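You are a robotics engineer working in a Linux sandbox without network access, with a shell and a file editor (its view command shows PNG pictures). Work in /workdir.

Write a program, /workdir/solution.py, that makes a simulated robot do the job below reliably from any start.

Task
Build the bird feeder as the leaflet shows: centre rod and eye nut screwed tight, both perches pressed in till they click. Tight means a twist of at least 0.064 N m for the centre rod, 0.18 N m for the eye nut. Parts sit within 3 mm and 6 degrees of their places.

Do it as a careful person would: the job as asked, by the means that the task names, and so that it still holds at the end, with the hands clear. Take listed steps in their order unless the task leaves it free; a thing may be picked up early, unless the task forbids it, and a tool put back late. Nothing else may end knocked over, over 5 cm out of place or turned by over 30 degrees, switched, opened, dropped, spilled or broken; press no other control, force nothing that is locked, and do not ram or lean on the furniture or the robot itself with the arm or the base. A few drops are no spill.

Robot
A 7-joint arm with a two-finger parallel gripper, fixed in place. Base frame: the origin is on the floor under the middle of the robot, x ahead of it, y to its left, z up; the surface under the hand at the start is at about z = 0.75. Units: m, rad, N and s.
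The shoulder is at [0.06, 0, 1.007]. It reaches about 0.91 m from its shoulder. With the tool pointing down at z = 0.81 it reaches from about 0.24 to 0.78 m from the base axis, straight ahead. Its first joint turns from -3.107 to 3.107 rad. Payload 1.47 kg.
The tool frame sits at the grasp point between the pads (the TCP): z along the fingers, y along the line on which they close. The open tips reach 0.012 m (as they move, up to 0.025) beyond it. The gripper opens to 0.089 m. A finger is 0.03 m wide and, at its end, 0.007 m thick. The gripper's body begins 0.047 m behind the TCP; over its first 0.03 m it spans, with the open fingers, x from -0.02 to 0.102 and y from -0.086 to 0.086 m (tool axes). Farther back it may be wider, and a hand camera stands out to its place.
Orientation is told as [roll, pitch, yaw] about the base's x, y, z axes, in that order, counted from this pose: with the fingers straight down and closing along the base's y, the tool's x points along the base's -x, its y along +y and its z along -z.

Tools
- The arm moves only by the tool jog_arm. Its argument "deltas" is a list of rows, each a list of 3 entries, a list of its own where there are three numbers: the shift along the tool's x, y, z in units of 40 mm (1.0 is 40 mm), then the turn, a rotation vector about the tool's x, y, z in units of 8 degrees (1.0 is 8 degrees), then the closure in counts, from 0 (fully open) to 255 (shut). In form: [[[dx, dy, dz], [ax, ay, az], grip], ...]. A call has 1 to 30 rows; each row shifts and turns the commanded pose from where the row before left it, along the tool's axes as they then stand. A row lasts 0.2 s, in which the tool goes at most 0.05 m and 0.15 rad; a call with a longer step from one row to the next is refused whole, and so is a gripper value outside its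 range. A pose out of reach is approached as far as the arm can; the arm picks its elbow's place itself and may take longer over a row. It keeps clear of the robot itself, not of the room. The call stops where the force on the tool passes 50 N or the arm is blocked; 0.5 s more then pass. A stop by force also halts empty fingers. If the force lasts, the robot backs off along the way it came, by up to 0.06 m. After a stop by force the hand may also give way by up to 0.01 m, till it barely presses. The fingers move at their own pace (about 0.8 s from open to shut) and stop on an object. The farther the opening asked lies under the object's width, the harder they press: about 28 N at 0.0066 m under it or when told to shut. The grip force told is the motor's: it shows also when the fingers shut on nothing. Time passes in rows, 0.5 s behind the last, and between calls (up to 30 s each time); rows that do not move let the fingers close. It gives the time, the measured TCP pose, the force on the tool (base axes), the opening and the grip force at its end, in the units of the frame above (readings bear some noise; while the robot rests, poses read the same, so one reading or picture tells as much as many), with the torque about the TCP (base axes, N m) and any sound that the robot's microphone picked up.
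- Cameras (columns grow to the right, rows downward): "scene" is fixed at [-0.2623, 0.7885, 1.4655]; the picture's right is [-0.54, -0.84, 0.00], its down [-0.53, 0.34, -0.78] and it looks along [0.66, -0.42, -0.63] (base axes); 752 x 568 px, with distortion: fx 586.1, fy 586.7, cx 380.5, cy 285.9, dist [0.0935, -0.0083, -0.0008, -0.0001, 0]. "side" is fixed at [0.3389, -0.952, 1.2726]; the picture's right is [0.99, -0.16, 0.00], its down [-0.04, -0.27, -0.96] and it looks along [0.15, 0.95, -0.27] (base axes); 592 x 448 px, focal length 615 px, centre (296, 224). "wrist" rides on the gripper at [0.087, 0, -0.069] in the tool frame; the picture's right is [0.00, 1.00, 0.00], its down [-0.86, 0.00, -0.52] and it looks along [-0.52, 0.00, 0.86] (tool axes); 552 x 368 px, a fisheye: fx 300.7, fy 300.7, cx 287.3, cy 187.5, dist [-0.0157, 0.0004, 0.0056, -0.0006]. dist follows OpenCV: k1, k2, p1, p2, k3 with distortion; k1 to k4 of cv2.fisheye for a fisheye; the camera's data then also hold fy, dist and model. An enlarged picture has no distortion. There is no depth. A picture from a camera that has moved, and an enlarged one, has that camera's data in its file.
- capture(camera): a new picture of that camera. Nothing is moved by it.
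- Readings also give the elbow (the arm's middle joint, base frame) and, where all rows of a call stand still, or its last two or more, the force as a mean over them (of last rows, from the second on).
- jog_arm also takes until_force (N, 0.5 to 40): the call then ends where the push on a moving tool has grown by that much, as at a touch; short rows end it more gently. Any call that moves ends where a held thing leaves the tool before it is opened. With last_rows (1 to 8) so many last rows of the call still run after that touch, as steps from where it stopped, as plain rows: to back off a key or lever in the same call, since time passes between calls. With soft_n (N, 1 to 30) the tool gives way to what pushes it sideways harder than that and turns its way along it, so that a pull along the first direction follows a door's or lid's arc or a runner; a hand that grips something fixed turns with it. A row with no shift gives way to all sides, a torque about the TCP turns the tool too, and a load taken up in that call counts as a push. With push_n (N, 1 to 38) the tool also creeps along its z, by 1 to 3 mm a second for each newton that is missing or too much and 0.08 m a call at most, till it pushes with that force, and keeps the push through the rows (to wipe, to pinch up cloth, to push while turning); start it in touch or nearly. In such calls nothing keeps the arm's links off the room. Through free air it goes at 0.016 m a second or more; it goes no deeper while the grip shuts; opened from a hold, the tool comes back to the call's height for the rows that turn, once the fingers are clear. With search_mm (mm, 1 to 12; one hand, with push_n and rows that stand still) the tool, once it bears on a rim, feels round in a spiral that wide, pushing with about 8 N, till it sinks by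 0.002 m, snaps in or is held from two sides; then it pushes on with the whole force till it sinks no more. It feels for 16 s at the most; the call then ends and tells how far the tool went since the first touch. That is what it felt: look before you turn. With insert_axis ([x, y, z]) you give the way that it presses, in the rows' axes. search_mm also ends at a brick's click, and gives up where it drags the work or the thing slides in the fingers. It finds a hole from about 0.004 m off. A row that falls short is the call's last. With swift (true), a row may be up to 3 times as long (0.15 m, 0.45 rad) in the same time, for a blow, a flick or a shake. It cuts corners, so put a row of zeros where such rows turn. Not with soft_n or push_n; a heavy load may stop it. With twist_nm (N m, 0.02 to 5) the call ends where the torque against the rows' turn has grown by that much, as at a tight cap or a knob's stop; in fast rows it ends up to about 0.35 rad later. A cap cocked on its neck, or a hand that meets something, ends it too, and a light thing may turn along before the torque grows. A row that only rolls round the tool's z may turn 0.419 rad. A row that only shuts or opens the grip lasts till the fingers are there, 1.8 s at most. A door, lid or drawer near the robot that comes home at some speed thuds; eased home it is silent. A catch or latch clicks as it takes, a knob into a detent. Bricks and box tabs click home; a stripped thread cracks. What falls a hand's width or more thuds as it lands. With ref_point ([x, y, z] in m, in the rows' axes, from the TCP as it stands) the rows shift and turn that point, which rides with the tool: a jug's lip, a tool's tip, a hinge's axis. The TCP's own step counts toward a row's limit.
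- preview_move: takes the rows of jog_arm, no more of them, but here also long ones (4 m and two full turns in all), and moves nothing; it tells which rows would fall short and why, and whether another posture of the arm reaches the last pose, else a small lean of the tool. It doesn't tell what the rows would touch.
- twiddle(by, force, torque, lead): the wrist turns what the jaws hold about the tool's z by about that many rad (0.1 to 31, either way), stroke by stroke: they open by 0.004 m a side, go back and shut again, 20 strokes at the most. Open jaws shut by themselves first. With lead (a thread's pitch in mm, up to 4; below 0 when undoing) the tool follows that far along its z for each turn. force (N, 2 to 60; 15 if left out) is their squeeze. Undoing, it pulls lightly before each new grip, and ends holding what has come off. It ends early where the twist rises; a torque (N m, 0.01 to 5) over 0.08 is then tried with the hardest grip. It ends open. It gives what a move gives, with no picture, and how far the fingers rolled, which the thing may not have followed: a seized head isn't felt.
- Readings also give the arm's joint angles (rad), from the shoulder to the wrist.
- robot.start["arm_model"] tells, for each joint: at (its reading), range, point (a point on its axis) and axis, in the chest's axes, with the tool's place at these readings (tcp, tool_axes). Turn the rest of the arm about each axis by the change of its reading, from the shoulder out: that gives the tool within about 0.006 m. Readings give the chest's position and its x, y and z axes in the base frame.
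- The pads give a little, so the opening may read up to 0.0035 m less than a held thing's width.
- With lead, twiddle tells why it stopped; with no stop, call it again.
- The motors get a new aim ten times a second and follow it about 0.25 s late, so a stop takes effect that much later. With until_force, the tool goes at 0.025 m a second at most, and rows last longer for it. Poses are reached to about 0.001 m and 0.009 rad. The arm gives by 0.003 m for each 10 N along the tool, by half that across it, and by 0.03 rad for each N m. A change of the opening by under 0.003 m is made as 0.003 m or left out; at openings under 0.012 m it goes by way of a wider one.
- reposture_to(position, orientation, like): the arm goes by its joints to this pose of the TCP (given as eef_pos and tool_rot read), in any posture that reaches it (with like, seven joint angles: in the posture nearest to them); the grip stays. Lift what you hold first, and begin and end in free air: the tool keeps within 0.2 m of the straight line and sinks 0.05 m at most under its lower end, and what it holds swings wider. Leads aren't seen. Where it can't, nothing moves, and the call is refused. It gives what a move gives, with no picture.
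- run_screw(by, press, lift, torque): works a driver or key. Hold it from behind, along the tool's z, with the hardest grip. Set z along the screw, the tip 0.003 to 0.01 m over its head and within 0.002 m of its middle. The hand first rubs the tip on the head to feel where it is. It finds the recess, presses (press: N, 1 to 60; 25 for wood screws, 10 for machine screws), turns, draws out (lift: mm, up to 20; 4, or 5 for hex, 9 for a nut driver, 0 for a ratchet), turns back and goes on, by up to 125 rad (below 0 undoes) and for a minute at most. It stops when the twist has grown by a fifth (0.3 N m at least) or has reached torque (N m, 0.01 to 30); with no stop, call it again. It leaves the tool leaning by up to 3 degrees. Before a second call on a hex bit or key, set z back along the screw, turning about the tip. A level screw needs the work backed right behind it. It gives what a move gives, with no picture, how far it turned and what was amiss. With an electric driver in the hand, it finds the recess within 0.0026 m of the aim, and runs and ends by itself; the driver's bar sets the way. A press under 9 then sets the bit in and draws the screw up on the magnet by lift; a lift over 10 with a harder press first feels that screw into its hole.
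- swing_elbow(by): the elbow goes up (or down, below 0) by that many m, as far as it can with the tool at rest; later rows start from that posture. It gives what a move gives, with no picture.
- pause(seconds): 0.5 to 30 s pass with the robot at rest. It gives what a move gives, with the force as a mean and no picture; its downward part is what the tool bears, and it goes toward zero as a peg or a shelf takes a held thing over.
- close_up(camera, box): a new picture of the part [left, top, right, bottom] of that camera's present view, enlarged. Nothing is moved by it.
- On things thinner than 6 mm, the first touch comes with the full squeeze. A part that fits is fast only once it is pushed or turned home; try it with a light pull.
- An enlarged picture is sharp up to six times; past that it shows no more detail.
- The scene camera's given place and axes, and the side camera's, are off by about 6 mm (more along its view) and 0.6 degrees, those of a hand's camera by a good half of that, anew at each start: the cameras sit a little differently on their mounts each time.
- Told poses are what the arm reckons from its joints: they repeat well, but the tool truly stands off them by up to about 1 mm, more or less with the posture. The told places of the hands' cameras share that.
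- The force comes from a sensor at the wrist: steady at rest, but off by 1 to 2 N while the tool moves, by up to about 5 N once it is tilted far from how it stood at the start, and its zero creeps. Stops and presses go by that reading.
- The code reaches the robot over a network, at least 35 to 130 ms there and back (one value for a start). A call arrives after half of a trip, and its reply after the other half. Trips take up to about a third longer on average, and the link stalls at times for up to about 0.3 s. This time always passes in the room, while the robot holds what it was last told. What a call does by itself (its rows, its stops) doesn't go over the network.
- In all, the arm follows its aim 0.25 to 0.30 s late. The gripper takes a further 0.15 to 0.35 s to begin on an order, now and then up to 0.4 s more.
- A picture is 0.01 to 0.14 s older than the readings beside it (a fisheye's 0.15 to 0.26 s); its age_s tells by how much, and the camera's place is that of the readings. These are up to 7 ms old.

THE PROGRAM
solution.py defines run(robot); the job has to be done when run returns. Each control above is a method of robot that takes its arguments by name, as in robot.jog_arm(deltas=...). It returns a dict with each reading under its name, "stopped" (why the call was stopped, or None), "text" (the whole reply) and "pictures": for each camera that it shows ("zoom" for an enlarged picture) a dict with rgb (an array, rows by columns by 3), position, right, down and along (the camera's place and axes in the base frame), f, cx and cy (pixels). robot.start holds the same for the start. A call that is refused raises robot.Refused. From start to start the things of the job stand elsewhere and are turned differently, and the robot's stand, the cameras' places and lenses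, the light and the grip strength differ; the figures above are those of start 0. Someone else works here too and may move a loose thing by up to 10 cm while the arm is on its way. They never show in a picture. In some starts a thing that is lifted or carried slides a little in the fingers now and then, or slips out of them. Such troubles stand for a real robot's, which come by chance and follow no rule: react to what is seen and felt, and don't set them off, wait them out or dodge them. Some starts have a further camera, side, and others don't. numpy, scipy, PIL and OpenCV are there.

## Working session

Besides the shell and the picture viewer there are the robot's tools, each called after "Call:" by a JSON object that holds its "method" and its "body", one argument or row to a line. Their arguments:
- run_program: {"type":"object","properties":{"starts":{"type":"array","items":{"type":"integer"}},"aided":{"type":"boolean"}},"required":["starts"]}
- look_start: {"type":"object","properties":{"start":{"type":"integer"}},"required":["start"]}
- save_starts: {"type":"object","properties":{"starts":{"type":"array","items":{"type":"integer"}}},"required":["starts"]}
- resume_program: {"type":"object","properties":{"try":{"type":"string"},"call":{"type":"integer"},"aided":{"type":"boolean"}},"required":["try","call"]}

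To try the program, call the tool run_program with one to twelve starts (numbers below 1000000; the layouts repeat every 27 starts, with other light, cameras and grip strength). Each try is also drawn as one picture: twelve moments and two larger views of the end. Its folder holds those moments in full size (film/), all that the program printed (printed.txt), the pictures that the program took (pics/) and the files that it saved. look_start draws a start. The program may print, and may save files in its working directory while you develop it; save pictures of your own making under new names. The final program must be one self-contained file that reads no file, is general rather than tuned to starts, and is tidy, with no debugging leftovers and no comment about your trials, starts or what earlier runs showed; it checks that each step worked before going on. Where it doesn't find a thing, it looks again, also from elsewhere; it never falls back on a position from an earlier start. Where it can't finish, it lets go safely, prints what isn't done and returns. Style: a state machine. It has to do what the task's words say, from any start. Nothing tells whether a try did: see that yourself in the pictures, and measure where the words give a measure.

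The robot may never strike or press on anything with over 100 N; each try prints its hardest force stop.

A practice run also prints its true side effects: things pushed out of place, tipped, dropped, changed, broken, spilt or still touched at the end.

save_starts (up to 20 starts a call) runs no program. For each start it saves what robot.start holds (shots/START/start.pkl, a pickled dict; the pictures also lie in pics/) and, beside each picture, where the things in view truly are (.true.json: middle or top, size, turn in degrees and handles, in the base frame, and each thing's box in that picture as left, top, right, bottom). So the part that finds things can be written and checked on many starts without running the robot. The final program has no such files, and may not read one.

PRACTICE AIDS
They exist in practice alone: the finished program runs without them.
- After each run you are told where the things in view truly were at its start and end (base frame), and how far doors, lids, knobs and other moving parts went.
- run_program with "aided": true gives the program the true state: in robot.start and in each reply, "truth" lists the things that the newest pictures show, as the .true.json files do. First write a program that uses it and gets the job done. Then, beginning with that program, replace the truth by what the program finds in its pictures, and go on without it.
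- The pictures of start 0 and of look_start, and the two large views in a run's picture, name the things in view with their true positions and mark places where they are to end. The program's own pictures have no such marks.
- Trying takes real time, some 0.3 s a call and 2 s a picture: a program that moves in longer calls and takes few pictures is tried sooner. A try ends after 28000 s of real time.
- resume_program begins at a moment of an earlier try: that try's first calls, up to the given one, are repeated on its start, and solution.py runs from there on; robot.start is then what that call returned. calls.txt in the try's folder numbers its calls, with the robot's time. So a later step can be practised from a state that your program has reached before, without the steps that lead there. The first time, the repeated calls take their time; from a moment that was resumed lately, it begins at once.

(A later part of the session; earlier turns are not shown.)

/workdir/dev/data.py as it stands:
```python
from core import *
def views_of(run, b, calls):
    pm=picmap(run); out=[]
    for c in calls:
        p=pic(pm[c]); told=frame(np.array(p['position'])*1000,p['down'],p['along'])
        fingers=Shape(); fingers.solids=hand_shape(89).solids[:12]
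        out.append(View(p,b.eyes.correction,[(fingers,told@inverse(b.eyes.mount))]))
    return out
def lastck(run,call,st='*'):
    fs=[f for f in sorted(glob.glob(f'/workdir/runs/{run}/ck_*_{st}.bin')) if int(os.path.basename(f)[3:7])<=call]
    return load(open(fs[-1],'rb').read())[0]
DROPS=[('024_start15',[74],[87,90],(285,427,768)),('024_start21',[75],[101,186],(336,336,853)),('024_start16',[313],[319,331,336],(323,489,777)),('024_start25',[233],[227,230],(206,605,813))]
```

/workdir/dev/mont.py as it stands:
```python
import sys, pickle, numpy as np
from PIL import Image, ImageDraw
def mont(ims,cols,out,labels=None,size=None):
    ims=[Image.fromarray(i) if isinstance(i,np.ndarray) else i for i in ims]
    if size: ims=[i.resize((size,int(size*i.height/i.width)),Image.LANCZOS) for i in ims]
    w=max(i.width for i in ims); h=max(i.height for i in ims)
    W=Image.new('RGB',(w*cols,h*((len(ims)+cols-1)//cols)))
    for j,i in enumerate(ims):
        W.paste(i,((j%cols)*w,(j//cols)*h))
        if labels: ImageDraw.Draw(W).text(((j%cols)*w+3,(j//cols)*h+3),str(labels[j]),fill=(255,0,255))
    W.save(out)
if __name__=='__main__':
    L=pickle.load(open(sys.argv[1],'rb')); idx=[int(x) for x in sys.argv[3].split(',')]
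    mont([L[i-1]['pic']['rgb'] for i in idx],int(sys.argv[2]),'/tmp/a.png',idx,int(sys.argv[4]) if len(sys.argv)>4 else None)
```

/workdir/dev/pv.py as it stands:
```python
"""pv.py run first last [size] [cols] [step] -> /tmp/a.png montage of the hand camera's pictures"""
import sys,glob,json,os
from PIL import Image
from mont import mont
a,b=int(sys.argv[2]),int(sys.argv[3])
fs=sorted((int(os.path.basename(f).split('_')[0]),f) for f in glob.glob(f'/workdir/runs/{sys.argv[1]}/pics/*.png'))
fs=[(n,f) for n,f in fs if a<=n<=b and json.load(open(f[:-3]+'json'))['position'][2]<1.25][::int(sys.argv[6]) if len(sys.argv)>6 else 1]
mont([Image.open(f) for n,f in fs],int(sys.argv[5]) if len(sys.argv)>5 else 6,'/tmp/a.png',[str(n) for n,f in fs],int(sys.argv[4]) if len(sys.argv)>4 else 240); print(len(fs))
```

```bash
cd /workdir/runs/033_start2711; grep -n "first seed cup" trace.txt | head -3; awk '/locate first seed cup/{f=1} f' trace.txt | grep -v "find first" | cut -c1-230 | head -120
```

```text
14:    find first seed cup [433.73   2.45 767.21] 412.67 1.11 0.79
243:    [543] t=798 locate first seed cup
248:    [557] t=826 take first seed cup
    [543] t=798 locate first seed cup
    close [(389, 1.3, 0.64), (389, 1.3, 0.64), (364, 1.3, 0.65)]
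    moved [-0.44  1.9  -0.1   0.92 -0.25 -0.01] 
    mark 0.58 0.62
    mark 0.77 0.66
    [557] t=826 take first seed cup
    plan 7.85 True False 34 [ 3.   0.  11.5] [-0.88  0.   -0.47] 0.00 [1. 0. 0.] [-0.  0.  1.]
    hover 0.52 [-1.18 -1.36 -0.38  0.02 -0.02  0.56]
    gap 32.80 [ 0.23 -0.76 -0.08] [-0.54 -0.08 -0.08  0.07 -0.23 -0.09] None
    [565] t=837 lift first seed cup
    in hand 0.63 0.63 177.64 [-0.   -0.23 -0.33] [-0.14  0.   -0.17 -0.    0.34 -0.  ] 
    [570] t=840 carry first seed cup
    [572] t=847 line_up first seed cup
    floor 0.94 169.00 [ 0.78 -1.03 -0.25  0.01  0.01 -0.08]
    in hand 0.67 0.66 93.10 [-0.   -0.01 -0.28] [ 0.17  0.   -0.15  0.    0.57  0.  ] 
    [577] t=848 tilt_in first seed cup
    stage 10.33 [-2.51 -0.29 10.48 -0.4   7.98  0.2 ] [-0.9  0.1  0.5] 32.80 
    stage 9.93 [ 1.45 -0.17 10.09 -0.4   7.98  0.2 ] [-1.1  0.3  0.7] 32.80 
    stage 7.05 [ 1.5  -0.66  7.05 -0.13  0.07  0.15] [-0.8  0.1  0.6] 32.80 
    down -0.62 [ 0.02 -0.24 -0.62 -0.13  0.18  0.15] [-0.6 -0.4  1.7] 32.80 
    [582] t=855 release first seed cup
    [584] t=858 check first seed cup
    floor 0.91 122.91 [-0.35  0.05 -0.04  0.01 -0.03  0.06]
    check 3 0.56 233.29 [-0.46 -0.45 -0.1  -0.89 -1.46  0.01] 
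    mark 0.64 0.14
    SETBACK it does not sit in its place
    [591] t=868 recover first seed cup
    [593] t=871 locate first seed cup
    close [(160, 0.8, 0.46), (139, 0.49, 0.66), (103, 0.7, 0.31)]
    moved [   0.92    1.92   31.71  100.95 -145.5     1.37] 
    mark 0.98 -0.00
    [599] t=880 take first seed cup
    plan 12.41 False True 34 [0. 0. 8.] [-0.  0.  1.] 0.00 [-0.   -0.03 -1.  ] [ 0.  0. -1.]
    hover 0.64 [ 0.14 -0.72 -0.04 -0.01  0.13  0.73]
    gap 33.50 [ 0.62 -0.66  0.23] [ 0.03  0.17  0.24  0.04  0.27 -0.34] None
    [606] t=898 lift first seed cup
    in hand 0.72 0.74 94.19 [-0.   -0.18 -0.16 -0.   -0.28 -0.3  -0.25 -0.22] [-1.45  0.   -0.27 -0.    4.    0.  ] 
    [611] t=901 carry first seed cup
    [616] t=910 line_up first seed cup
    in hand 0.64 0.64 125.71 [-0.   -0.02 -0.33 -0.01 -0.19 -0.26 -0.26 -0.22] [-1.55  0.   -1.01 -0.   -0.6  -0.  ] 
    [620] t=912 set_down first seed cup
    set 0.09 [ 0.42 -0.28  0.09  0.13  0.    0.41] [ 0.8 -0.9  0.5] 33.50 stopped in row 18: t
    [623] t=919 locate first seed cup
    close [(369, 1.56, 0.5), (345, 1.54, 0.52), (314, 1.03, 0.64)]
    moved [  0.27   0.26  32.22 173.02  49.66   0.14] 
    mark 0.98 -0.00
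    [631] t=928 take first seed cup
    plan 10.87 False False 34 [ 0  0 16] [-0.71  0.    0.71] 0.00 [-0. -0. -1.] [1. 0. 0.]
    hover 0.68 [ 0.   -0.61  0.39 -0.08  0.05  0.17]
    gap 33.80 [ 0.78 -0.7   0.05] [-0.61  0.65  0.23 -0.02 -0.01  0.29] None
    [638] t=948 lift first seed cup
    in hand 0.68 0.78 116.42 [ 0.11 -0.31 -0.36] [-1.47 -0.    0.63  0.   -1.54 -0.  ] 
    [643] t=950 carry first seed cup
    SETBACK it slipped out of the fingers
    [644] t=952 recover first seed cup
    [646] t=955 search first seed cup
    [656] t=974 locate first seed cup
    close [(366, 1.55, 0.5), (355, 1.5, 0.5), (333, 1.53, 0.51)]
    moved [ 0.27  0.54 -0.21  0.03 -0.01 58.66] 
    mark 0.98 0.00
    [662] t=987 take first seed cup
    plan 10.80 False False 34 [ 0  0 16] [-0.71  0.    0.71] 0.00 [ 0. -0. -1.] [1. 0. 0.]
    hover 0.68 [-0.   -0.93  0.56 -0.16  0.06 -0.02]
    gap 33.10 [ 1.1  -0.65 -0.13] [-0.42  0.4  -0.6  -0.16 -0.08 -0.04] None
    [670] t=1007 lift first seed cup
    in hand 0.64 0.67 107.36 [ 0.03 -0.32 -0.38] [-1.72 -0.    0.99  0.   -1.69  0.  ] 
    [675] t=1010 carry first seed cup
    SETBACK it slipped out of the fingers
    [676] t=1016 recover first seed cup
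    heard: thud
    [678] t=1019 search first seed cup
    close [(0, 0.03, 0.0), (0, 0.03, 0.0), (0, 0.09, 0.0)]
    close [(0, -0.03, 0.0), (0, -0.01, 0.0), (0, 0.0, 0.0)]
    SETBACK the arm does not reach its aim
    [710] t=1080 recover first seed cup
    [712] t=1082 locate first seed cup
    close [(0, 0.01, 0.0), (0, -0.06, 0.0), (0, 0.0, 0.0)]
    SETBACK it is not where it was
    [720] t=1093 recover first seed cup
    [722] t=1098 search first seed cup
    SETBACK the arm does not reach its aim
    [739] t=1131 recover first seed cup
    [741] t=1134 locate first seed cup
    close [(0, -0.08, 0.0), (0, -0.06, 0.0), (0, -0.01, 0.0)]
    SETBACK it is not where it was
    [750] t=1146 recover first seed cup
    [752] t=1150 search first seed cup
    close [(0, 0.12, 0.0), (0, 0.1, 0.0), (0, 0.11, 0.0)]
    close [(7, 0.04, 0.74), (0, 0.0, 0.65), (0, 0.11, 0.0)]
    close [(0, 0.09, 0.0), (0, -0.15, 0.0), (0, 0.04, 0.0)]
    close [(5, 0.04, 0.66), (0, -0.02, 0.0), (0, -0.03, 0.0)]
    close [(0, 0.04, 0.0), (0, 0.03, 0.0), (0, 0.04, 0.0)]
    close [(0, 0.12, 0.0), (0, 0.02, 0.0), (0, 0.03, 0.0)]
    close [(0, 0.05, 0.0), (0, 0.1, 0.0), (0, 0.05, 0.0)]
    SETBACK it is not to be seen
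    [838] t=1296 recover first seed cup
    [840] t=1301 search first seed cup
    close [(3, 0.02, 0.3), (0, 0.06, 0.0), (0, 0.04, 0.0)]
    SETBACK the arm does not reach its aim
    [869] t=1357 recover first seed cup
    [871] t=1360 locate first seed cup
    close [(0, -0.07, 0.0), (0, -0.03, 0.0), (0, -0.15, 0.0)]
    SETBACK it is not where it was
    [879] t=1371 recover first seed cup
    [881] t=1376 search first seed cup
    close [(0, 0.05, 0.0), (0, 0.04, 0.0), (0, 0.05, 0.0)]
    close [(0, 0.07, 0.0), (0, 0.1, 0.0), (0, 0.01, 0.0)]
    close [(0, 0.02, 0.0), (0, 0.08, 0.0), (0, 0.06, 0.0)]
    close [(0, 0.13, 0.0), (0, 0.14, 0.0), (0, 0.03, 0.0)]
    close [(6, 0.12, 0.23), (5, 0.03, 0.77), (4, 0.03, 0.67)]
    close [(0, 0.09, 0.0), (0, 0.06, 0.0), (0, 0.07, 0.0)]
    close [(26, 0.18, 0.67), (19, 0.12, 0.38), (18, 0.15, 0.57)]
    close [(0, 0.1, 0.0), (0, 0.08, 0.0), (0, 0.1, 0.0)]
    SETBACK it is not to be seen
    [973] t=1541 recover first seed cup
    [975] t=1546 search first seed cup
    SETBACK the arm does not reach its aim
    [993] t=1579 recover first seed cup
    [995] t=1581 locate first seed cup
    close [(0, -0.03, 0.0), (0, -0.0, 0.0), (0, 0.02, 0.0)]
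```

```bash
cd /workdir/dev; grep -n "def read_mark" -A45 src/e_find.py; grep -n "Mark" src/b_shapes.py; sed -n 543,557p /workdir/runs/033_start2711/calls.txt; ls /workdir/runs/033_start2711/pics | head -3;  ls /workdir/runs/033_start2711/ | grep -E "ck_05[45]|ck_06[67]"
```

```text
300:def read_mark(mark, pose, views, others):
301-    """The pose, turned about if the dark hollows of the mark are on the other side; None if no view tells."""
302-    sides = [(unit(view.eye - apply(side, mark.hollow.mean(0))) @ side[:3, :3] @ mark.facing, side, view)
303-             for side in (pose, pose @ mark.about) for view in views]
304-    for facing, side, view in sorted(sides, key=lambda item: -item[0]):
305-        samples = [apply(side, points) for points in (mark.hollow, mark.rim)]
306-        hollow, rim = (view.colours(points[view.sees(points, others) & view.shows(view.project(points))])[:, :2].sum(1)
307-                       for points in samples)
308-        if facing > 0.55 and min(len(hollow), len(rim)) >= 12:
309-            darker = np.log((np.percentile(rim, 60) + 20) / (np.percentile(hollow, 25) + 20))
310-            trace("mark", facing, darker)
311-            if not 0.4 < darker < 0.62:
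312-                return side if darker > 0.5 else side @ mark.about
313-    return None
314-
315-
124:Mark = collections.namedtuple("Mark", "about facing hollow rim")
233:GROOVES = Mark(HALF_TURN, X, *(np.array([(6, side * y, z) for z in range(35, 86, 5) for side in SIDES for y in ys])
256:MOUTH = Mark(shift(0, 0, 32) @ DOWN, Z, np.concatenate([ring(32 * Z, radius) for radius in (4, 8, 12)]),
543 798.2 s close_up
544 805.3 s jog_arm
545 811.3 s jog_arm
546 812.6 s reposture_to
547 813.4 s jog_arm
548 814.4 s jog_arm
549 814.5 s close_up
550 818.3 s jog_arm
551 819.1 s jog_arm
552 820.1 s jog_arm
553 820.1 s close_up
554 824.0 s jog_arm
555 824.7 s jog_arm
556 825.7 s jog_arm
557 825.8 s close_up
000_scene.json
000_scene.png
000_side.json
ck_0543_choose.bin
ck_0543_locate.bin
ck_0557_take.bin
ck_0662_take.bin
ck_0670_lift.bin
ck_0675_carry.bin
ck_0676_recover.bin
ck_0678_search.bin
```

```bash
cd /workdir/dev; python3 pv.py 033_start2711 543 590 300 5
```

```text
9
```

View /tmp/a.png

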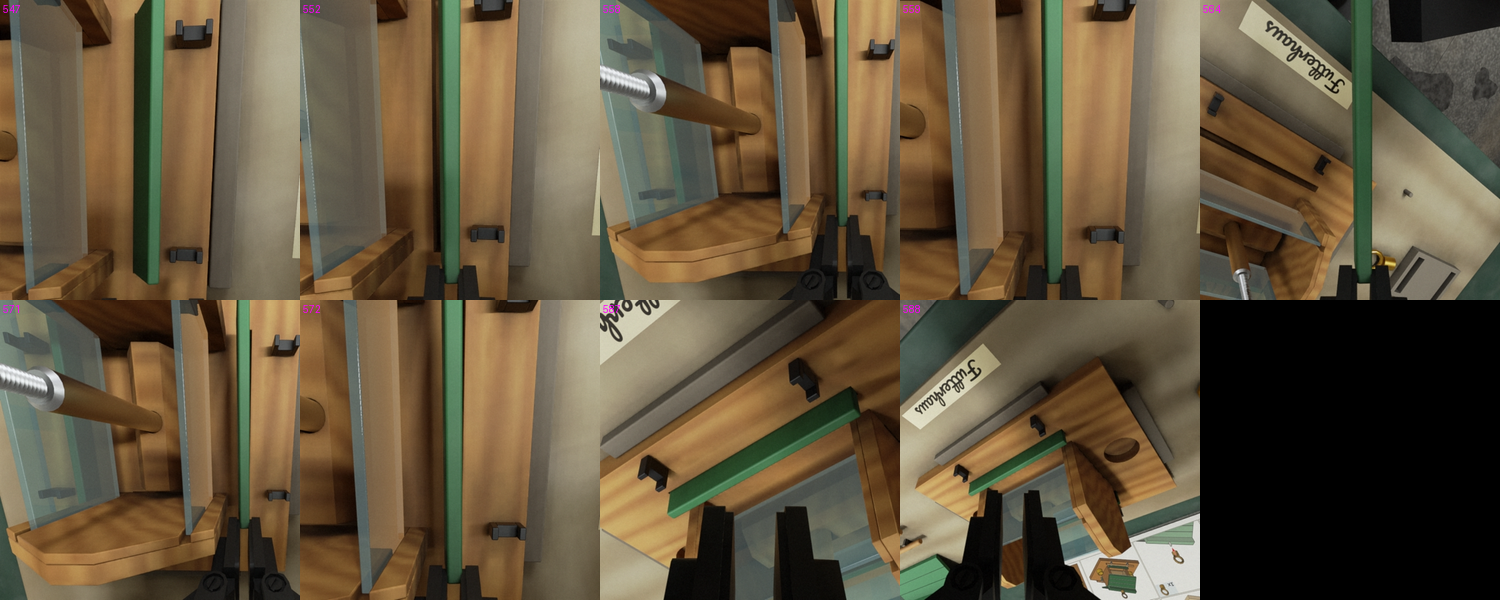

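```bash
cd /workdir/dev; sed -n 100,330p src/b_shapes.py
```

```text
    finger, knuckle = shift(0, gap / 2, tip_depth(gap)), shift(0, 35, -91) @ swing
    links = [(finger, 16, [(0, 0), (6.3, 0), (6.3, -39), (0, -39)]),
             (finger, 8, [(6, -6), (13.2, -8.3), (13.2, -40), (6, -40)]),
             (finger, 14, [(5, -40), (14, -41), (16.5, -44), (16.5, -52), (5, -52)]),
             (finger, 10, [(11, -41), (13, -41), (25, -55), (32, -57), (32, -67), (20, -67)]),
             (knuckle, 6, [(-14, 58), (16, 55), (17, 49), (7, 0), (-7, 0)]),
             (shift(0, 20, -76) @ swing, 14, [(-14, 54), (-4, 54), (6, 0), (-6, 0)])]
    for pose, half_width, profile in links:
        outline = apply(pose, [(-half_width, y, z) for y, z in profile])
        for side in SIDES:
            shape.prism(outline * (1, side, 1), 2 * half_width * X, drawn=False)
    shape.hull(rectangle(4.5, 0, -47, 49, 104), rectangle(0, 0, -155, 74, 104))
    shape.box(-43.5, 0, -120, 23, 60, 40, drawn=False)
    shape.hull(rectangle(92, 0, -66, 34, 26), rectangle(92, 0, -100, 34, 26), rectangle(37, 0, -122, 6, 26))
    shape.hull(ring((0, 0, -155), 54, count=8), ring((0, 0, -215), 54, count=8))
    return shape.hull(ring((0, 0, -215), 54, count=8), ring((0, 0, -250), 90, count=8), ring((0, 0, -330), 90, count=8))


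FLOOR, FITTINGS, LEAFLET = floor_shape(), fittings_shape(), leaflet_shape()
BOARD = Shape().box(0, -5, TABLE_TOP, 820, 330, -TABLE_TOP)
BOARD.lines += [((x, TABLE_EDGE, TABLE_TOP), (x + 200, TABLE_EDGE, TABLE_TOP)) for x in range(-600, 600, 200)]


Grip = collections.namedtuple("Grip", "pose width cost point skew spare", defaults=[np.eye(4), False])
Mark = collections.namedtuple("Mark", "about facing hollow rim")
Stop = collections.namedtuple("Stop", "put settled")


def joined(lists):
    return [item for items in lists for item in items]


def grips(across, width, point, lean=0, depth=0.0, aside=0.0, cost=0.0):
    """The two tool poses, in a part's frame, whose pads close along `across` on a point.

    The point lies `depth` behind the tips and `aside` off the pads' middle. Without lean (degrees), the
    fingers point down the part's z, or along its x if they close along z.
    """
    upright = frame(point, across, -Z if abs(across[2]) < 0.5 else X)
    pose = upright @ turn(Y * rad(lean)) @ shift(aside, 0, depth - tip_depth(width))
    return [Grip(pose, width, cost, point), Grip(pose @ HALF_TURN, width, cost, point)]


def corner_grips(across, width, corner, lean, cost=0.0):
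    """Grips by the place of the pads' lowest corner, or without lean by the middle of their tips."""
    return grips(across, width, corner, lean, aside=16 * np.sign(lean), cost=cost)


FULL = [(9, 0, 0), (4.5, 0, 1)]
SCANT = FULL + [(2, 0, 3)] + [(depth, side * (16 - depth), 8 / depth) for depth in (3.5, 2.3, 1.5) for side in SIDES]


def spare_grips(across, width, points, holds=SCANT, cost=2.0):
    """Grips from all round on points, of which the first are the best, for a part that lies awkwardly.

    Each hold gives a depth, how far aside, and a cost.
    """
    return [grip._replace(spare=True) for rank, point in enumerate(points) for lean in range(0, 360, 15)
            for depth, aside, more in holds
            for grip in grips(across, width, point, lean, depth, aside, cost + 0.4 * rank + more)]


class Kind:
    """A sort of part: its shape and colour, the turns that leave it alike, how it rests, and its grips.

    A round part has an axis. A mark tells apart two poses with the same outline. A part that can't stand on its
    end by itself has nooks on the board that hold it up. It may be found in a shaky rest, but is not left in one.
    """

    def __init__(self, shape, colour, twins, rests, grips, axis=None, mark=None, nooks=(), shaky=()):
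        self.shape, self.colour, self.twins, self.offered = shape, colour, twins, grips
        self.plain_grips = [grip for grip in grips if not grip.spare]
        self.rests = [raised(rest, -apply(rest, shape.corners)[:, 2].min()) for rest in (*rests, *shaky)]
        self.steady_rests = self.rests[:len(rests)]
        self.axis, self.mark, self.nooks = axis, mark, nooks

    def grips(self):
        """The plain grips, and those of the spare ones in which nothing but the pads comes near the part."""
        return [grip for grip in self.offered if not grip.spare
                or hand_shape(round(grip.width + 4)).room(self.shape, inverse(grip.pose), 1.0) >= 1.0]

    def headings(self, rest, count):
        """A resting pose turned about the vertical, in all the ways that differ."""
        poses = []
        for pose in turns_about(Z, count):
            if not any(self.error(pose @ rest, other)[1] < 0.01 for other in poses):
                poses.append(pose @ rest)
        return poses

    def error(self, pose, place):
        """How far the part's middle is from that of a place, and how much it is turned from it."""
        likeness = max(np.trace(place[:3, :3].T @ pose[:3, :3] @ twin[:3, :3]) for twin in self.twins)
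        distance = np.linalg.norm(apply(pose, self.shape.centre) - apply(place, self.shape.centre))
        return distance, np.arccos(np.clip((likeness - 1) / 2, -1, 1))

    def squared(self, pose):
        """The same pose, with a round part rolled so that its y is level."""
        if self.axis is None:
            return pose
        return pose @ turn(self.axis * np.arctan2(-pose[2, 1], pose[2, :3] @ np.cross(self.axis, Y)))


def turns_about(axis, count):
    return [turn(axis * 2 * np.pi * k / count) for k in range(count)]


def slab_twins(height):
    return [about(height / 2 * Z, np.pi * axis) for axis in (0 * X, Z, X, Y)]


def on_end(slot, yaw, length, height, leans):
    """The nook of a slab that stands on its end in a slot; it is let go at the first lean and sinks to the second."""
    upright = shift(-height / 2, 0, length / 2) @ turn(Y * rad(90))
    return Stop(*(shift(*slot) @ turn(Z * rad(yaw)) @ turn(-X * rad(lean)) @ upright for lean in leans))


UPRIGHT, ON_SIDE, ON_END = np.eye(4), turn(X * rad(90)), turn(-Y * rad(90))

ROD = Kind(rod_shape(), "grey", turns_about(Z, 24), [UPRIGHT, ON_SIDE],
           grips(Y, 12, (0, 0, 80)) + spare_grips(Y, 12, np.outer((60, 78, 42, 95, 25), Z)), axis=Z)

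WEDGE_RESTS = [UPRIGHT, ON_END, ON_SIDE, turn(X * rad(124.6)), DOWN]
WEDGE = Kind(wedge_shape(), "wood", turns_about(Z, 2), WEDGE_RESTS, joined(
    [corner_grips(Y, 36, (x, 0, 6.5), lean, cost=x / 60) for x in (22, 30, 37) for lean in (15, 25, 35, 45)]
    + [grips(Y, 36, (x, 0, 6), cost=x / 40) for x in (0, 25)]
    + [grips(Y, 36, (x, 0, 14), lean, depth=6, cost=1) for x, lean in ((24, 70), (24, 90), (24, 135), (0, 180))]
    + [grips(Z, 36, (x, 0, 18), side * lean, depth=depth, cost=1)
       for side in SIDES for x, lean, depth in ((-24, 45, 4), (-24, 60, 4), (0, 90, 2), (0, 90, 8))]
    + [spare_grips(Y, 36, [(0, 0, 11), (20, 0, 11), (36, 0, 11)], FULL),
       spare_grips(Z, 36, [(14, 0, 18), (34, 0, 18)], FULL)]))

GABLE_RESTS = [UPRIGHT, DOWN, ON_END, inverse(ON_END)] + [turn(X * rad(tilt)) for tilt in (90, -90, 149.8, -149.8)]
GROOVES = Mark(HALF_TURN, X, *(np.array([(6, side * y, z) for z in range(35, 86, 5) for side in SIDES for y in ys])
                               for ys in ((33, 34, 35), (27, 29, 39, 41))))
GABLE = Kind(gable_shape(), "wood", [UPRIGHT], GABLE_RESTS, joined(
    [grips(X, 12, (0, y, z), lean, cost=abs(y) / 60 + (z - 80) / 30)
     for y in (-18, 0, 18) for z in (80, 86, 92) for lean in (-20, 0, 20)]
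    + [grips(X, 12, (0, y, z), lean, cost=2) for y in (-15, 0, 15) for z in (66, 78) for lean in (-40, -30, 30, 40)]
    + [spare_grips(X, 12, [(0, 0, 55), *ring((0, 0, 55), 28, X, 8)], FULL[:1]),
       spare_grips(Y, 60, [(0, 0, 3), (0, 0, 6), (3, 0, 5), (-3, 0, 5)])]), mark=GROOVES)

PANE = Kind(Shape().box(0, 0, 0, 107, 3, 60), "blue", slab_twins(60), [ON_SIDE], joined(
    [corner_grips(Y, 3, (x, 0, z), lean, cost=abs(x) / 60 + (z - 40) / 20 + 2 * (lean > 36))
     for x in (0, 14, 22, 28) for z in (40, 45, 50) for lean in (0, 12, 24, 36, 48)]
    + [spare_grips(Y, 3, [(0, 0, 30), (20, 0, 30), (0, 0, 48), (40, 0, 30), (25, 0, 48), (42, 0, 48)], FULL[:1]),
       spare_grips(Z, 60, [(x, y, 30) for x in (0, 18, 36) for y in (0, 1.1)])]),
    nooks=[on_end((x, 59 * np.cos(rad(yaw)), 6), yaw, 107, 60, (6, 15)) for x in (0, -25, 25) for yaw in (0, 180)])

TROUGH = Kind(Shape().box(0, 0, 0, 124, 6, 28), "green", slab_twins(28), [UPRIGHT, ON_SIDE], joined(
    [grips(Y, 6, (x, 0, 10 + 16 * np.sin(rad(lean))), lean, cost=(x - 66) / 4)
     for x in (66, 68, 70) for lean in (15, 20, 25, 30)]
    + [spare_grips(Y, 6, [(x, 0, z) for x in (0, 25, 50) for z in (14, 20)], FULL),
       spare_grips(Z, 28, [(x, y, 14) for x in (0, 22, 44) for y in (0, 2.4)])]),
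    nooks=[on_end((x, -10, 4), yaw, 124, 28, (10, 28)) for x in (-255, -335) for yaw in (90, -90)])

MOUTH = Mark(shift(0, 0, 32) @ DOWN, Z, np.concatenate([ring(32 * Z, radius) for radius in (4, 8, 12)]),
             ring(32 * Z, 15.5))
CUP = Kind(cup_shape(), "gold", turns_about(Z, 24), [UPRIGHT, ON_SIDE, DOWN], joined(
    [grips(Y, 34, (0, 0, 14))]
    + [corner_grips(Y, 34, (x, 0, 11.5), lean, cost=0.3)
       for x, lean in ((15, 15), (13, 28), (11, 36), (8, 45), (5, 54), (3, 62))]
    + [grips(Y, 34, (0, 0, 16), lean, depth=depth) for lean, depth in ((90, 9), (135, 4), (180, 4))]
    + [grips(Z, 32, (0, 0, 16), depth=9, cost=0.5), spare_grips(Y, 34, np.outer((16, 24, 8), Z), FULL)]),
    axis=Z, mark=MOUTH)

PERCH = Kind(Shape().cylinder(-85 * X, 85 * X, 4.5), "wood",
             [half @ roll for half in turns_about(Z, 2) for roll in turns_about(X, 36)], [UPRIGHT],
             grips(Y, 9, (0, 0, 0), depth=6) + grips(Y, 9, (0, 0, 0), depth=3.5, cost=1)
             + spare_grips(Y, 9, np.outer((0, 25, 50, 72), X)), axis=X)
FINGERTIPS = grips(X, 0, (0, 0, 0), depth=-4.5) + grips(Y, 0, (0, 0, 0), depth=-4.5, cost=2)

ROOF = Kind(roof_shape(), "green", turns_about(Z, 2), [UPRIGHT, ON_END, turn(-X * rad(138))], [
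    grip._replace(skew=about(41.5 * Z, X * rad(skew)))
    for x in (0, 20, 40, 60) for lean in (0, 12, 24, 36) for skew in (0, -7, 7, -14, 14)
    for grip in corner_grips(Y, 16, (x, 0, 41.5), lean, cost=x / 40 + abs(skew) / 2)]
    + spare_grips(Y, 16, [(x, 0, 48) for x in (0, 35, 68)], FULL[1:])
    + spare_grips((0, 0.504, 0.864), 5.6, [(x, 45, 14.4) for x in (0, 30, -30, 62, -62)], FULL))

NUT = Kind(nut_shape(), "gold", turns_about(Z, 2), [UPRIGHT, turn(X * rad(102.5))], joined(
    [grips(Y, 5.6, (0, 0, 19))]
    + [grips(X, 32.8, (0, 0, 30.3), lean, depth=edge, aside=edge - 16, cost=5 - edge)
       for lean in (35, 42, 50, 58, 65) for edge in (3.2, 4, 5)]
    + [grips((np.cos(roll), np.sin(roll), 0), 18, (0, 0, -3), 90, depth=depth, cost=7 - depth)
       for roll in rad([-15, 0, 15]) for depth in (7, 4)]
    + [spare_grips(across, 18, [8 * Z], [(7, 0, 0), *SCANT[1:5]]) for across in ring((0, 0, 0), 1, count=12)[:6]]
    + [spare_grips(X, 32.8, [30.3 * Z], SCANT[:5]), spare_grips(Y, 5.6, [30.3 * Z], FULL),
       spare_grips(Z, 46.7, [23.35 * Z], SCANT[:2] + SCANT[3:5] + [(5, side * 7, 0.7) for side in SIDES])]),
    shaky=[ON_SIDE @ turn(Z * roll) for roll in rad([0, -27, 27])])


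class Part:
    """One part: where it is to end, and where it is thought to be, both in the board's frame.

    On its way down it can first touch at `entry` above its place, and it is let go at `release` above it.
    A part with a thread is tight at `twist`, in N m. In a seat it can tilt by about `sway` degrees round its x.
    It keeps the grips that have failed on it, and the places where it has been set down for another grip.
    """

    def __init__(self, name, kind, place, entry, release=0.0, rack=None, twist=0.0):
        self.name, self.kind, self.shape = name, kind, kind.shape
        self.place, self.release, self.rim, self.twist = place, release, entry - release, twist
        self.pose = self.rack = rack
        self.sway = 0.1 if kind is TROUGH else 3.0
        self.fast = self.fitted = self.doubted = False
        self.fumbled, self.visited = [], []

    def offset(self):
        return apply(self.pose, self.shape.centre) - apply(self.place, self.shape.centre)

    def near(self, pose, seat):
        """Whether a pose is about that of a seat, which is the part's place or its rack."""
        return seat is not None and np.less(self.kind.error(pose, seat), (20, np.inf if self.twist else rad(12))).all()

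    def seats(self):
        return [self.place] if self.rack is None else [self.place, self.rack]

    def seated(self, pose):
        return any(self.near(pose, seat) for seat in self.seats())

    def engaged(self):
        """Whether it has been put on its thread or its clips."""
        return np.linalg.norm(self.offset()[:2]) < 4 and self.offset()[2] < self.release + 3

    def sits(self):
        distance, angle = self.kind.error(self.pose, self.place)
        return distance < 2.4 and angle < rad(5)


def kit():
    """The parts in the leaflet's order."""
```

```bash
cd /workdir/dev; cat rp.py | head -60; cat sh.py; cat mk.py | head -120; ls /workdir/runs/033_start2711/ | grep -v "^ck_" | head -20
```

```text
"""rp.py run first last : compact replies"""
import sys,glob,re
d=sorted(glob.glob(f'/workdir/runs/{sys.argv[1]}*'))[0]; a,b=int(sys.argv[2]),int(sys.argv[3])
for l in open(d+'/replies.txt'):
    n=int(l.split()[0])
    if a<=n<=b and ('close_up' not in l[:20] and 'capture' not in l[:20]):
        g=lambda k:(re.search(k+r': (\[.*?\]|[^|]*)',l) or [0,''])[1].strip()
        st=re.search(r'(stopped[^|]*|heard[^|]*)',l)
        print(n,l.split(' clock')[0].split(' ',1)[1][:50].replace('jog_arm ',''),'t',g('clock'),g('eef_pos'),'F',g('mean force') or g('wrist_force'),'M',g('moment'),'gap',g('finger_gap'),st[1][:60] if st else '')
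"""sh.py run first last [size] [cols] -> /tmp/a.png montage of show_ pictures"""
import sys,glob
from PIL import Image
from mont import mont
fs=[f for r in sys.argv[1].split(',') for f in sorted(glob.glob(f'/workdir/runs/{r}/show_*.jpg')) if int(sys.argv[2])<=int(f.split('show_')[1][:4])<=int(sys.argv[3])]
size=int(sys.argv[4]) if len(sys.argv)>4 else 400
mont([Image.open(f) for f in fs],int(sys.argv[5]) if len(sys.argv)>5 else 4,'/tmp/a.png',[f.split('show_')[1][:4] for f in fs],size); print(len(fs))
#!/usr/bin/env python
"""mk.py [--resume run:call[:state]] [--stop expr] [--start state] [extra.py ...] -> dev solution.py"""
import argparse,glob,base64,py_compile
ap=argparse.ArgumentParser(); ap.add_argument('--resume'); ap.add_argument('--stop',default=''); ap.add_argument('--start',default=''); ap.add_argument('extra',nargs='*'); a=ap.parse_args()
s=''.join(open(f).read() for f in sorted(glob.glob('/workdir/dev/src/*.py')))+open('/workdir/dev/harness.py').read()+''.join(open(f).read() for f in a.extra)
r=''
if a.resume:
    run,call,*st=a.resume.split(':'); f=sorted(glob.glob(f'/workdir/runs/{run}/ck_{int(call):04d}_{st[0] if st else "*"}.bin')); print(f); r=base64.b64encode(open(f[0],'rb').read()).decode()
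open('/workdir/solution.py','w').write(s+f'\nSTOP={a.stop!r}\nSTART={a.start!r}\nRESUME={r!r}\n'); py_compile.compile('/workdir/solution.py',doraise=True)
calls.txt
film
film.png
pics
printed.txt
replies.txt
show_0057_001.jpg
show_0057_002.jpg
show_0062_003.jpg
show_0140_004.jpg
show_0140_005.jpg
show_0140_006.jpg
show_0148_007.jpg
show_0148_008.jpg
show_0153_009.jpg
show_0180_010.jpg
show_0180_011.jpg
show_0180_012.jpg
show_0187_013.jpg
show_0187_014.jpg
```

```bash
cd /workdir/dev; python3 sh.py 033_start2711 543 690 260 6; python3 rp.py 033_start2711 636 680
```

```text
24
637 {'until_force': 5} 10 t 945.6 [0.0735, 0.4817, 0.7923] F [0.8, -0.7, 0.1] M [0.11, 0.06, -0.06] gap 0.0508 
638 {} 1 t 947.5 [0.0735, 0.4816, 0.7923] F [0.78, -0.7, 0.05] M [0.1, 0.05, -0.06] gap 0.0338 
639 {} 5 t 949.2 [0.0731, 0.482, 0.8175] F [0.9, -0.8, -0.5] M [0.07, 0.06, -0.08] gap 0.0338 
640 {} 2 t 950.2 [0.0731, 0.482, 0.8171] F [0.92, -0.72, -0.44] M [0.08, 0.06, -0.09] gap 0.0338 
644 {} 23 t 952.1 [0.0733, 0.4809, 0.8608] F [0.7, -0.8, -0.5] M [0.08, 0.05, -0.06] gap 0.0 stopped in row 4: the held thing left the tool; the commande
645 {} 1 t 953.6 [0.0733, 0.481, 0.8609] F [0.79, -0.73, 0.01] M [0.11, 0.06, -0.07] gap 0.0504 
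646 {} 5 t 955.2 [0.0794, 0.481, 0.8902] F [0.6, -0.7, -0.3] M [0.07, 0.05, -0.04] gap 0.0504 
647 {} 1 t 956.7 [0.0793, 0.4811, 0.8901] F [0.61, -0.63, -0.27] M [0.07, 0.04, -0.03] gap 0.0886 
648 {} 19 t 961.3 [0.0913, 0.4359, 1.0282] F [0.0, -0.6, 0.3] M [0.06, -0.01, -0.02] gap 0.0886 
649 {} 1 t 962.1 [0.0914, 0.4361, 1.0282] F [-0.06, -0.64, 0.33] M [0.07, -0.02, -0.03] gap 0.0886 
651 {} 17 t 966.2 [0.1738, 0.5349, 1.0007] F [0.5, -1.0, -0.2] M [0.17, 0.07, -0.01] gap 0.0886 
652 {} 1 t 967.0 [0.1736, 0.5347, 1.0005] F [0.53, -0.98, -0.04] M [0.17, 0.06, -0.01] gap 0.0886 
654 {} 25 t 972.7 [-0.0147, 0.5544, 1.0014] F [0.9, -0.5, 0.3] M [0.12, 0.14, 0.0] gap 0.0886 
655 {} 1 t 973.5 [-0.0147, 0.554, 1.0013] F [0.74, -0.66, -0.05] M [0.1, 0.13, 0.0] gap 0.0886 
657 {} 18 t 981.4 [0.0605, 0.4589, 0.9058] F [0.8, -0.6, 0.3] M [0.08, 0.14, 0.04] gap 0.0886 
658 {} 1 t 982.2 [0.0602, 0.459, 0.9058] F [0.69, -0.55, 0.34] M [0.08, 0.12, 0.03] gap 0.0886 
660 {} 16 t 986.1 [0.0463, 0.5075, 0.8977] F [1.0, -0.9, 0.1] M [0.16, 0.14, 0.0] gap 0.0886 
661 {} 1 t 986.9 [0.0466, 0.5075, 0.8978] F [1.04, -0.95, 0.12] M [0.15, 0.14, -0.01] gap 0.0886 
663 {} 1 t 997.7 [0.0466, 0.5076, 0.8978] F [1.02, -0.96, 0.05] M [0.16, 0.13, 0.0] gap 0.0504 
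664 {} 8 t 999.9 [0.0671, 0.4822, 0.8933] F [1.4, -0.5, 0.0] M [0.07, 0.11, -0.11] gap 0.0504 
665 {} 2 t 1000.9 [0.0676, 0.4822, 0.8409] F [1.2, -0.5, 0.0] M [0.09, 0.09, -0.09] gap 0.0504 
666 {} 1 t 1001.7 [0.0655, 0.4823, 0.8395] F [0.9, -0.6, -0.2] M [0.07, 0.07, -0.06] gap 0.0504 
667 {} 2 t 1002.7 [0.0656, 0.4824, 0.8398] F [0.94, -0.63, -0.13] M [0.07, 0.07, -0.07] gap 0.0504 
669 {'until_force': 5} 10 t 1005.4 [0.0663, 0.4828, 0.792] F [1.1, -0.4, 0.1] M [0.1, 0.1, -0.08] gap 0.0504 
670 {} 1 t 1007.2 [0.0665, 0.4828, 0.7927] F [1.1, -0.65, -0.13] M [0.08, 0.07, -0.08] gap 0.0331 
671 {} 5 t 1008.9 [0.0664, 0.4829, 0.8172] F [1.1, -0.8, -0.5] M [0.1, 0.08, -0.08] gap 0.0331 
672 {} 2 t 1009.9 [0.0665, 0.4828, 0.8168] F [1.15, -0.71, -0.46] M [0.09, 0.08, -0.08] gap 0.0331 
676 {} 22 t 1015.7 [0.0871, 0.4678, 0.8583] F [-0.5, -0.7, 0.2] M [0.09, -0.08, -0.04] gap 0.0 stopped in row 22: the held thing left the tool; the command
677 {} 1 t 1017.4 [0.0872, 0.4679, 0.8583] F [-0.4, -0.81, 0.22] M [0.12, -0.06, -0.06] gap 0.05 
678 {} 5 t 1019.0 [0.0868, 0.4678, 0.8883] F [-0.4, -0.8, 0.0] M [0.1, -0.06, -0.04] gap 0.05 heard: thud

679 {} 1 t 1020.7 [0.0868, 0.4678, 0.8882] F [-0.48, -0.86, -0.04] M [0.1, -0.07, -0.04] gap 0.0889 
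680 {} 22 t 1025.7 [0.0689, 0.4309, 1.0278] F [0.6, -0.5, 0.3] M [0.07, 0.09, 0.03] gap 0.0889 
```

View /tmp/a.png

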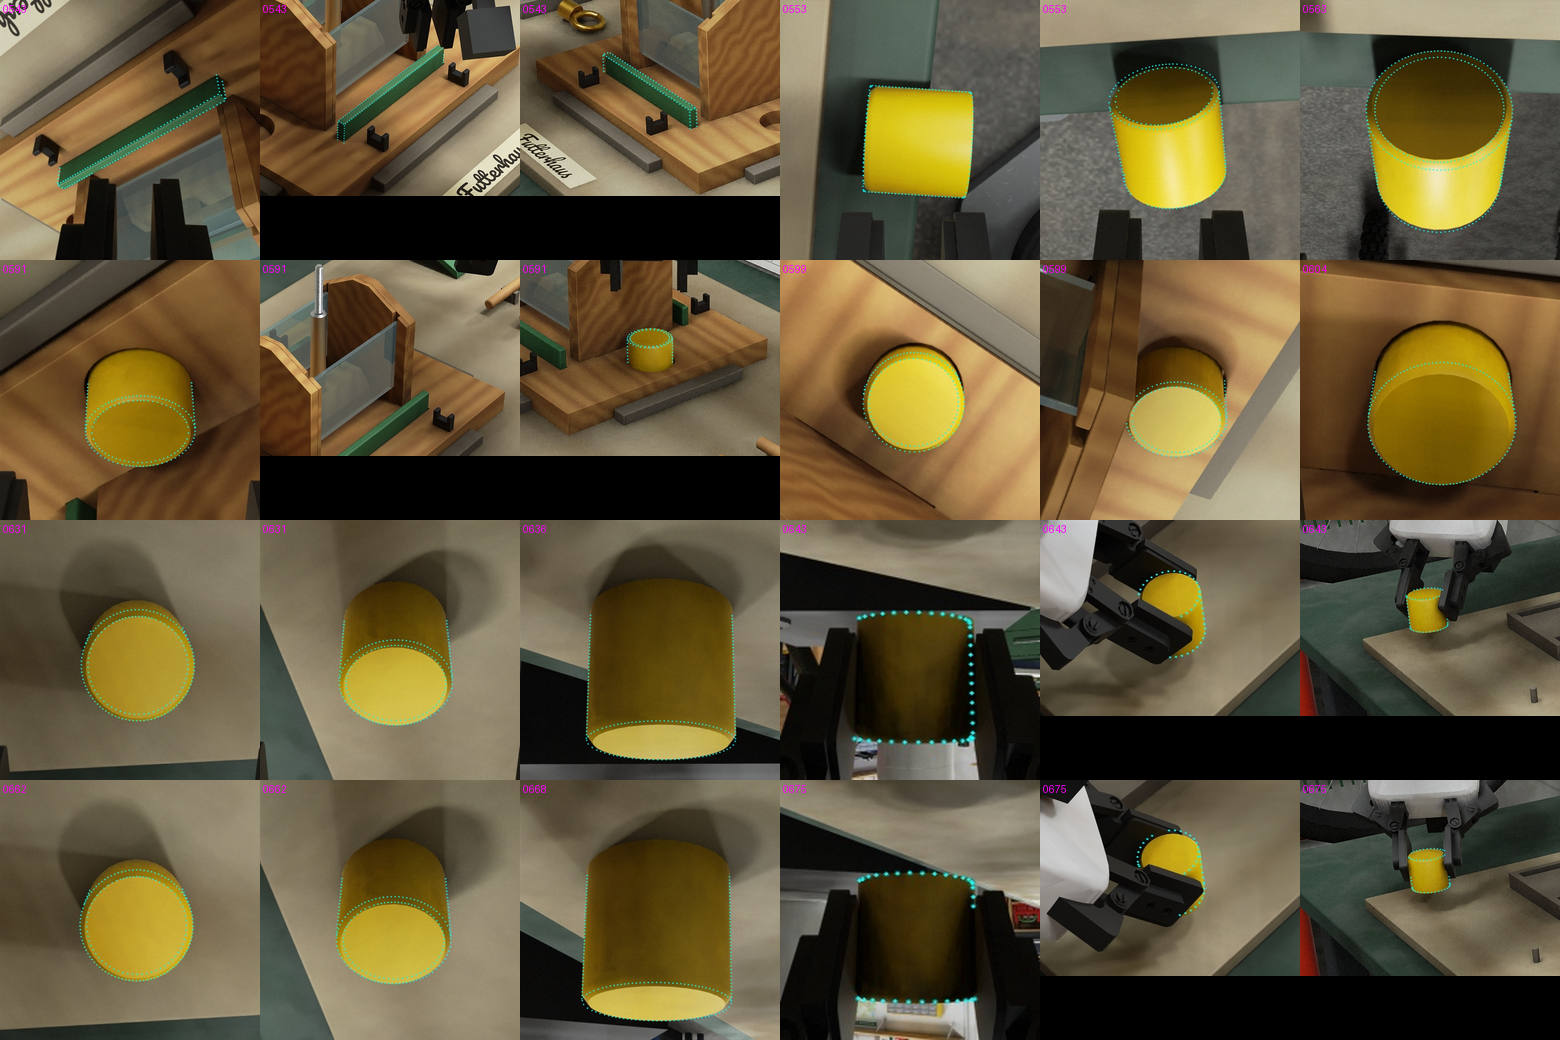

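```bash
cd /workdir/dev; python3 sh.py 033_start2722 853 880 400 4; cat harness.py; cat t37.py
```

```text
2
# ---------------- development harness ----------------
import base64, io, pickle, zlib, os, traceback
np.set_printoptions(suppress=True, linewidth=200, precision=2)
DEV = {"calls": 0, "n": 0, "robot": None, "log": None, "b": None}
def deg6(d): return (np.array(d) * [1, 1, 1, 57.3, 57.3, 57.3]).round(2)
def trace(*a):
    f = lambda x: f"{x:.2f}" if isinstance(x, (float, np.floating)) else x
    if DEV["log"] is None: DEV["log"] = open("trace.txt", "w")
    print("   ", *map(f, a), file=DEV["log"], flush=True)
def show(views, shape, pose, others=()):
    for v in views:
        im = v.rgb.copy()
        for u in Probes(shape, pose, v, others, 2).pixels: cv2.circle(im, tuple(int(round(a * 8)) for a in u), 7, (0, 255, 255), -1, cv2.LINE_AA, 3)
        DEV["n"] += 1; cv2.imwrite(f"show_{DEV['calls']:04d}_{DEV['n']:03d}.jpg", im[..., ::-1])
ALWAYS = False
def true_at(b, pose):
    """true middle of the part less the believed one, in board axes, counted from the true floor"""
    if "truth" not in DEV: return ""
    c = apply(pose, b.part.shape.centre)
    word = {"first gable wall": "gable", "second gable wall": "gable", "first trough board": "trough", "second trough board": "trough"}.get(b.part.name, b.part.name.split()[-1])
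    ts = [t for t in DEV["truth"] if word in t["name"]]; fl = [t for t in DEV["truth"] if "floor" in t["name"]]
    if not ts or not fl: return "no truth"
    t = min(ts, key=lambda t: np.linalg.norm(np.array(t["centre"]) * 1000 - c))
    off = np.array(fl[0]["centre"]) * 1000 - apply(b.bench.board, (0, 0, 16))
    return f"TRUE {((np.array(t['centre']) * 1000 - off - c) @ b.bench.board[:3, :3]).round(1)} tilt {t.get('tilt')}/{np.degrees(angle_between(pose[:3, 2], Z)):.0f}"
class Proxy:
    def __init__(s, robot): s._r = robot; s.start = robot.start; s.Refused = robot.Refused
    def __getattr__(s, name):
        def call(**k):
            DEV["calls"] += 1
            r = getattr(s._r, name)(**k)
            if "truth" in r and "pictures" in r and r["pictures"]: DEV["truth"] = r["truth"] + [t for t in DEV.get("truth", []) if not any(u["name"] == t["name"] for u in r["truth"])]
            with open("replies.txt", "a") as f: print(DEV["calls"], name, {a: b for a, b in k.items() if a != "deltas"}, len(k.get("deltas", [])), r["text"][:1500].replace("\n", " | "), file=f)
            return r
        return call
def _named():
    g = globals(); d = {}
    for n, v in list(g.items()):
        if isinstance(v, (Kind, Shape)): d[n] = v
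        if isinstance(v, Kind): d[n + ".shape"] = v.shape
    d["robot"] = DEV["robot"]; return d
class P(pickle.Pickler):
    def persistent_id(s, o):
        if isinstance(o, type) and o.__name__ in globals() and globals()[o.__name__] is o: return "class:" + o.__name__
        return s.ids.get(id(o))
class U(pickle.Unpickler):
    def persistent_load(s, k): return globals()[k[6:]] if k.startswith("class:") else _named()[k]
View.__getstate__ = lambda s: {k: v for k, v in s.__dict__.items() if k not in ("smooth", "tones")}
def _set(s, d):
    s.__dict__.update(d); s.smooth = cv2.GaussianBlur(s.rgb.astype(np.float32), (0, 0), 0.8); s.tones = np.log(s.smooth + 25)
View.__setstate__ = _set
def dump(o):
    f = io.BytesIO(); p = P(f); p.ids = {id(v): k for k, v in _named().items()}; p.dump(o); return zlib.compress(f.getvalue(), 1)
Bench.drift = np.eye(4); Part.sway = 3.0; Part.visited = []
def load(data): return U(io.BytesIO(zlib.decompress(data))).load()
def on_state(b, state):
    name = state.__name__; part = b.part.name if b.part else ""
    trace(f"[{DEV['calls']}] t={b.arm.reply['clock']:.0f} {name} {part}")
    b.truth = DEV.get("truth")
    open(f"ck_{DEV['calls']:04d}_{name}.bin", "wb").write(dump((b, name, DEV["calls"])))
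    if STOP and eval(STOP): raise SystemExit
def run(robot):
    DEV["robot"] = Proxy(robot)
    if RESUME:
        b, name, DEV["calls"] = load(base64.b64decode(RESUME)); state = getattr(b, START or name)
        for part, fresh in zip(b.bench.parts, kit()): part.rim, part.release = fresh.rim, fresh.release
        if "patch" in globals(): patch(b)
    else:
        b = Builder(DEV["robot"]); state = b.find_board
    try:
        b.work(state)
    except SystemExit: pass
    except Exception: trace(traceback.format_exc()[-1200:]); print("CRASH")
    trace("end", b.arm.reply["clock"])
# random loose poses of a part, with measuring errors at each stop: how many moves till the place?
from data import *
rng=np.random.default_rng(int(sys.argv[2])); name=sys.argv[1]; N=int(sys.argv[3])
runs=[os.path.basename(d) for d in sorted(glob.glob('/workdir/runs/029*')+glob.glob('/workdir/runs/030*')+glob.glob('/workdir/runs/027*'))]
res=[]
for it in range(N):
    run=rng.choice(runs); b=None
    fs=[l for l in open(f'/workdir/runs/{run}/trace.txt') if f' take {name}' in l]
    if not fs: continue
    call=int(fs[0].split('[')[1].split(']')[0]); b=lastck(run,call,'take'); part=b.part; part.fumbled=[]; part.visited=[]; bench=b.bench
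    while True:
        rest=part.kind.rests[rng.integers(len(part.kind.rests))]
        P=bench.board@shift(rng.uniform(-400,400),rng.uniform(-160,200),0)@turn(Z*rng.uniform(0,7))@rest
        P=shift(P[:3,3]-apply(P,part.shape.centre)*(1,1,1)+apply(P,part.shape.centre)*0+ (apply(P,part.shape.centre)-P[:3,3]))@P
        P=bench.laid_flat(part.kind,P); c=apply(P,part.shape.centre)
        if bench.room(part.shape,raised(P,1.5),bench.things(part),1,False)>=1 and np.linalg.norm(c[:2])<0.8e3: break
    out=[]; t=time.time(); start=(apply(inverse(bench.board),c).round(),P[2,:3].round(2))
    for k in range(12):
        c=apply(P,part.shape.centre); e=rng.normal(size=6)*(1.5,1.5,0.5,*(np.array([0.7,0.7,1.5])/part.shape.radius))
        P=shift(c)@motion(e)@shift(-c)@P; bench.note(part,P)
        pl=b.planner.plan(part)
        if pl is None:
            try:
                tool,way=b.planner.shove(part); out.append('shove'); P=bench.laid_flat(part.kind,shift(way)@P); continue
            except Setback as e: out.append('STUCK'); break
        out.append(('F' if pl.final else 's')+('*' if pl.grip.spare else ''))
        if pl.final: break
        P=pl.settled; part.visited.append(apply(P,part.shape.centre))
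    res.append(len(out))
    if len(out)>3 or out[-1]!='F': print(run,start,' '.join(out),f'{time.time()-t:.0f}s',flush=True)
print(name,collections.Counter(res))
```

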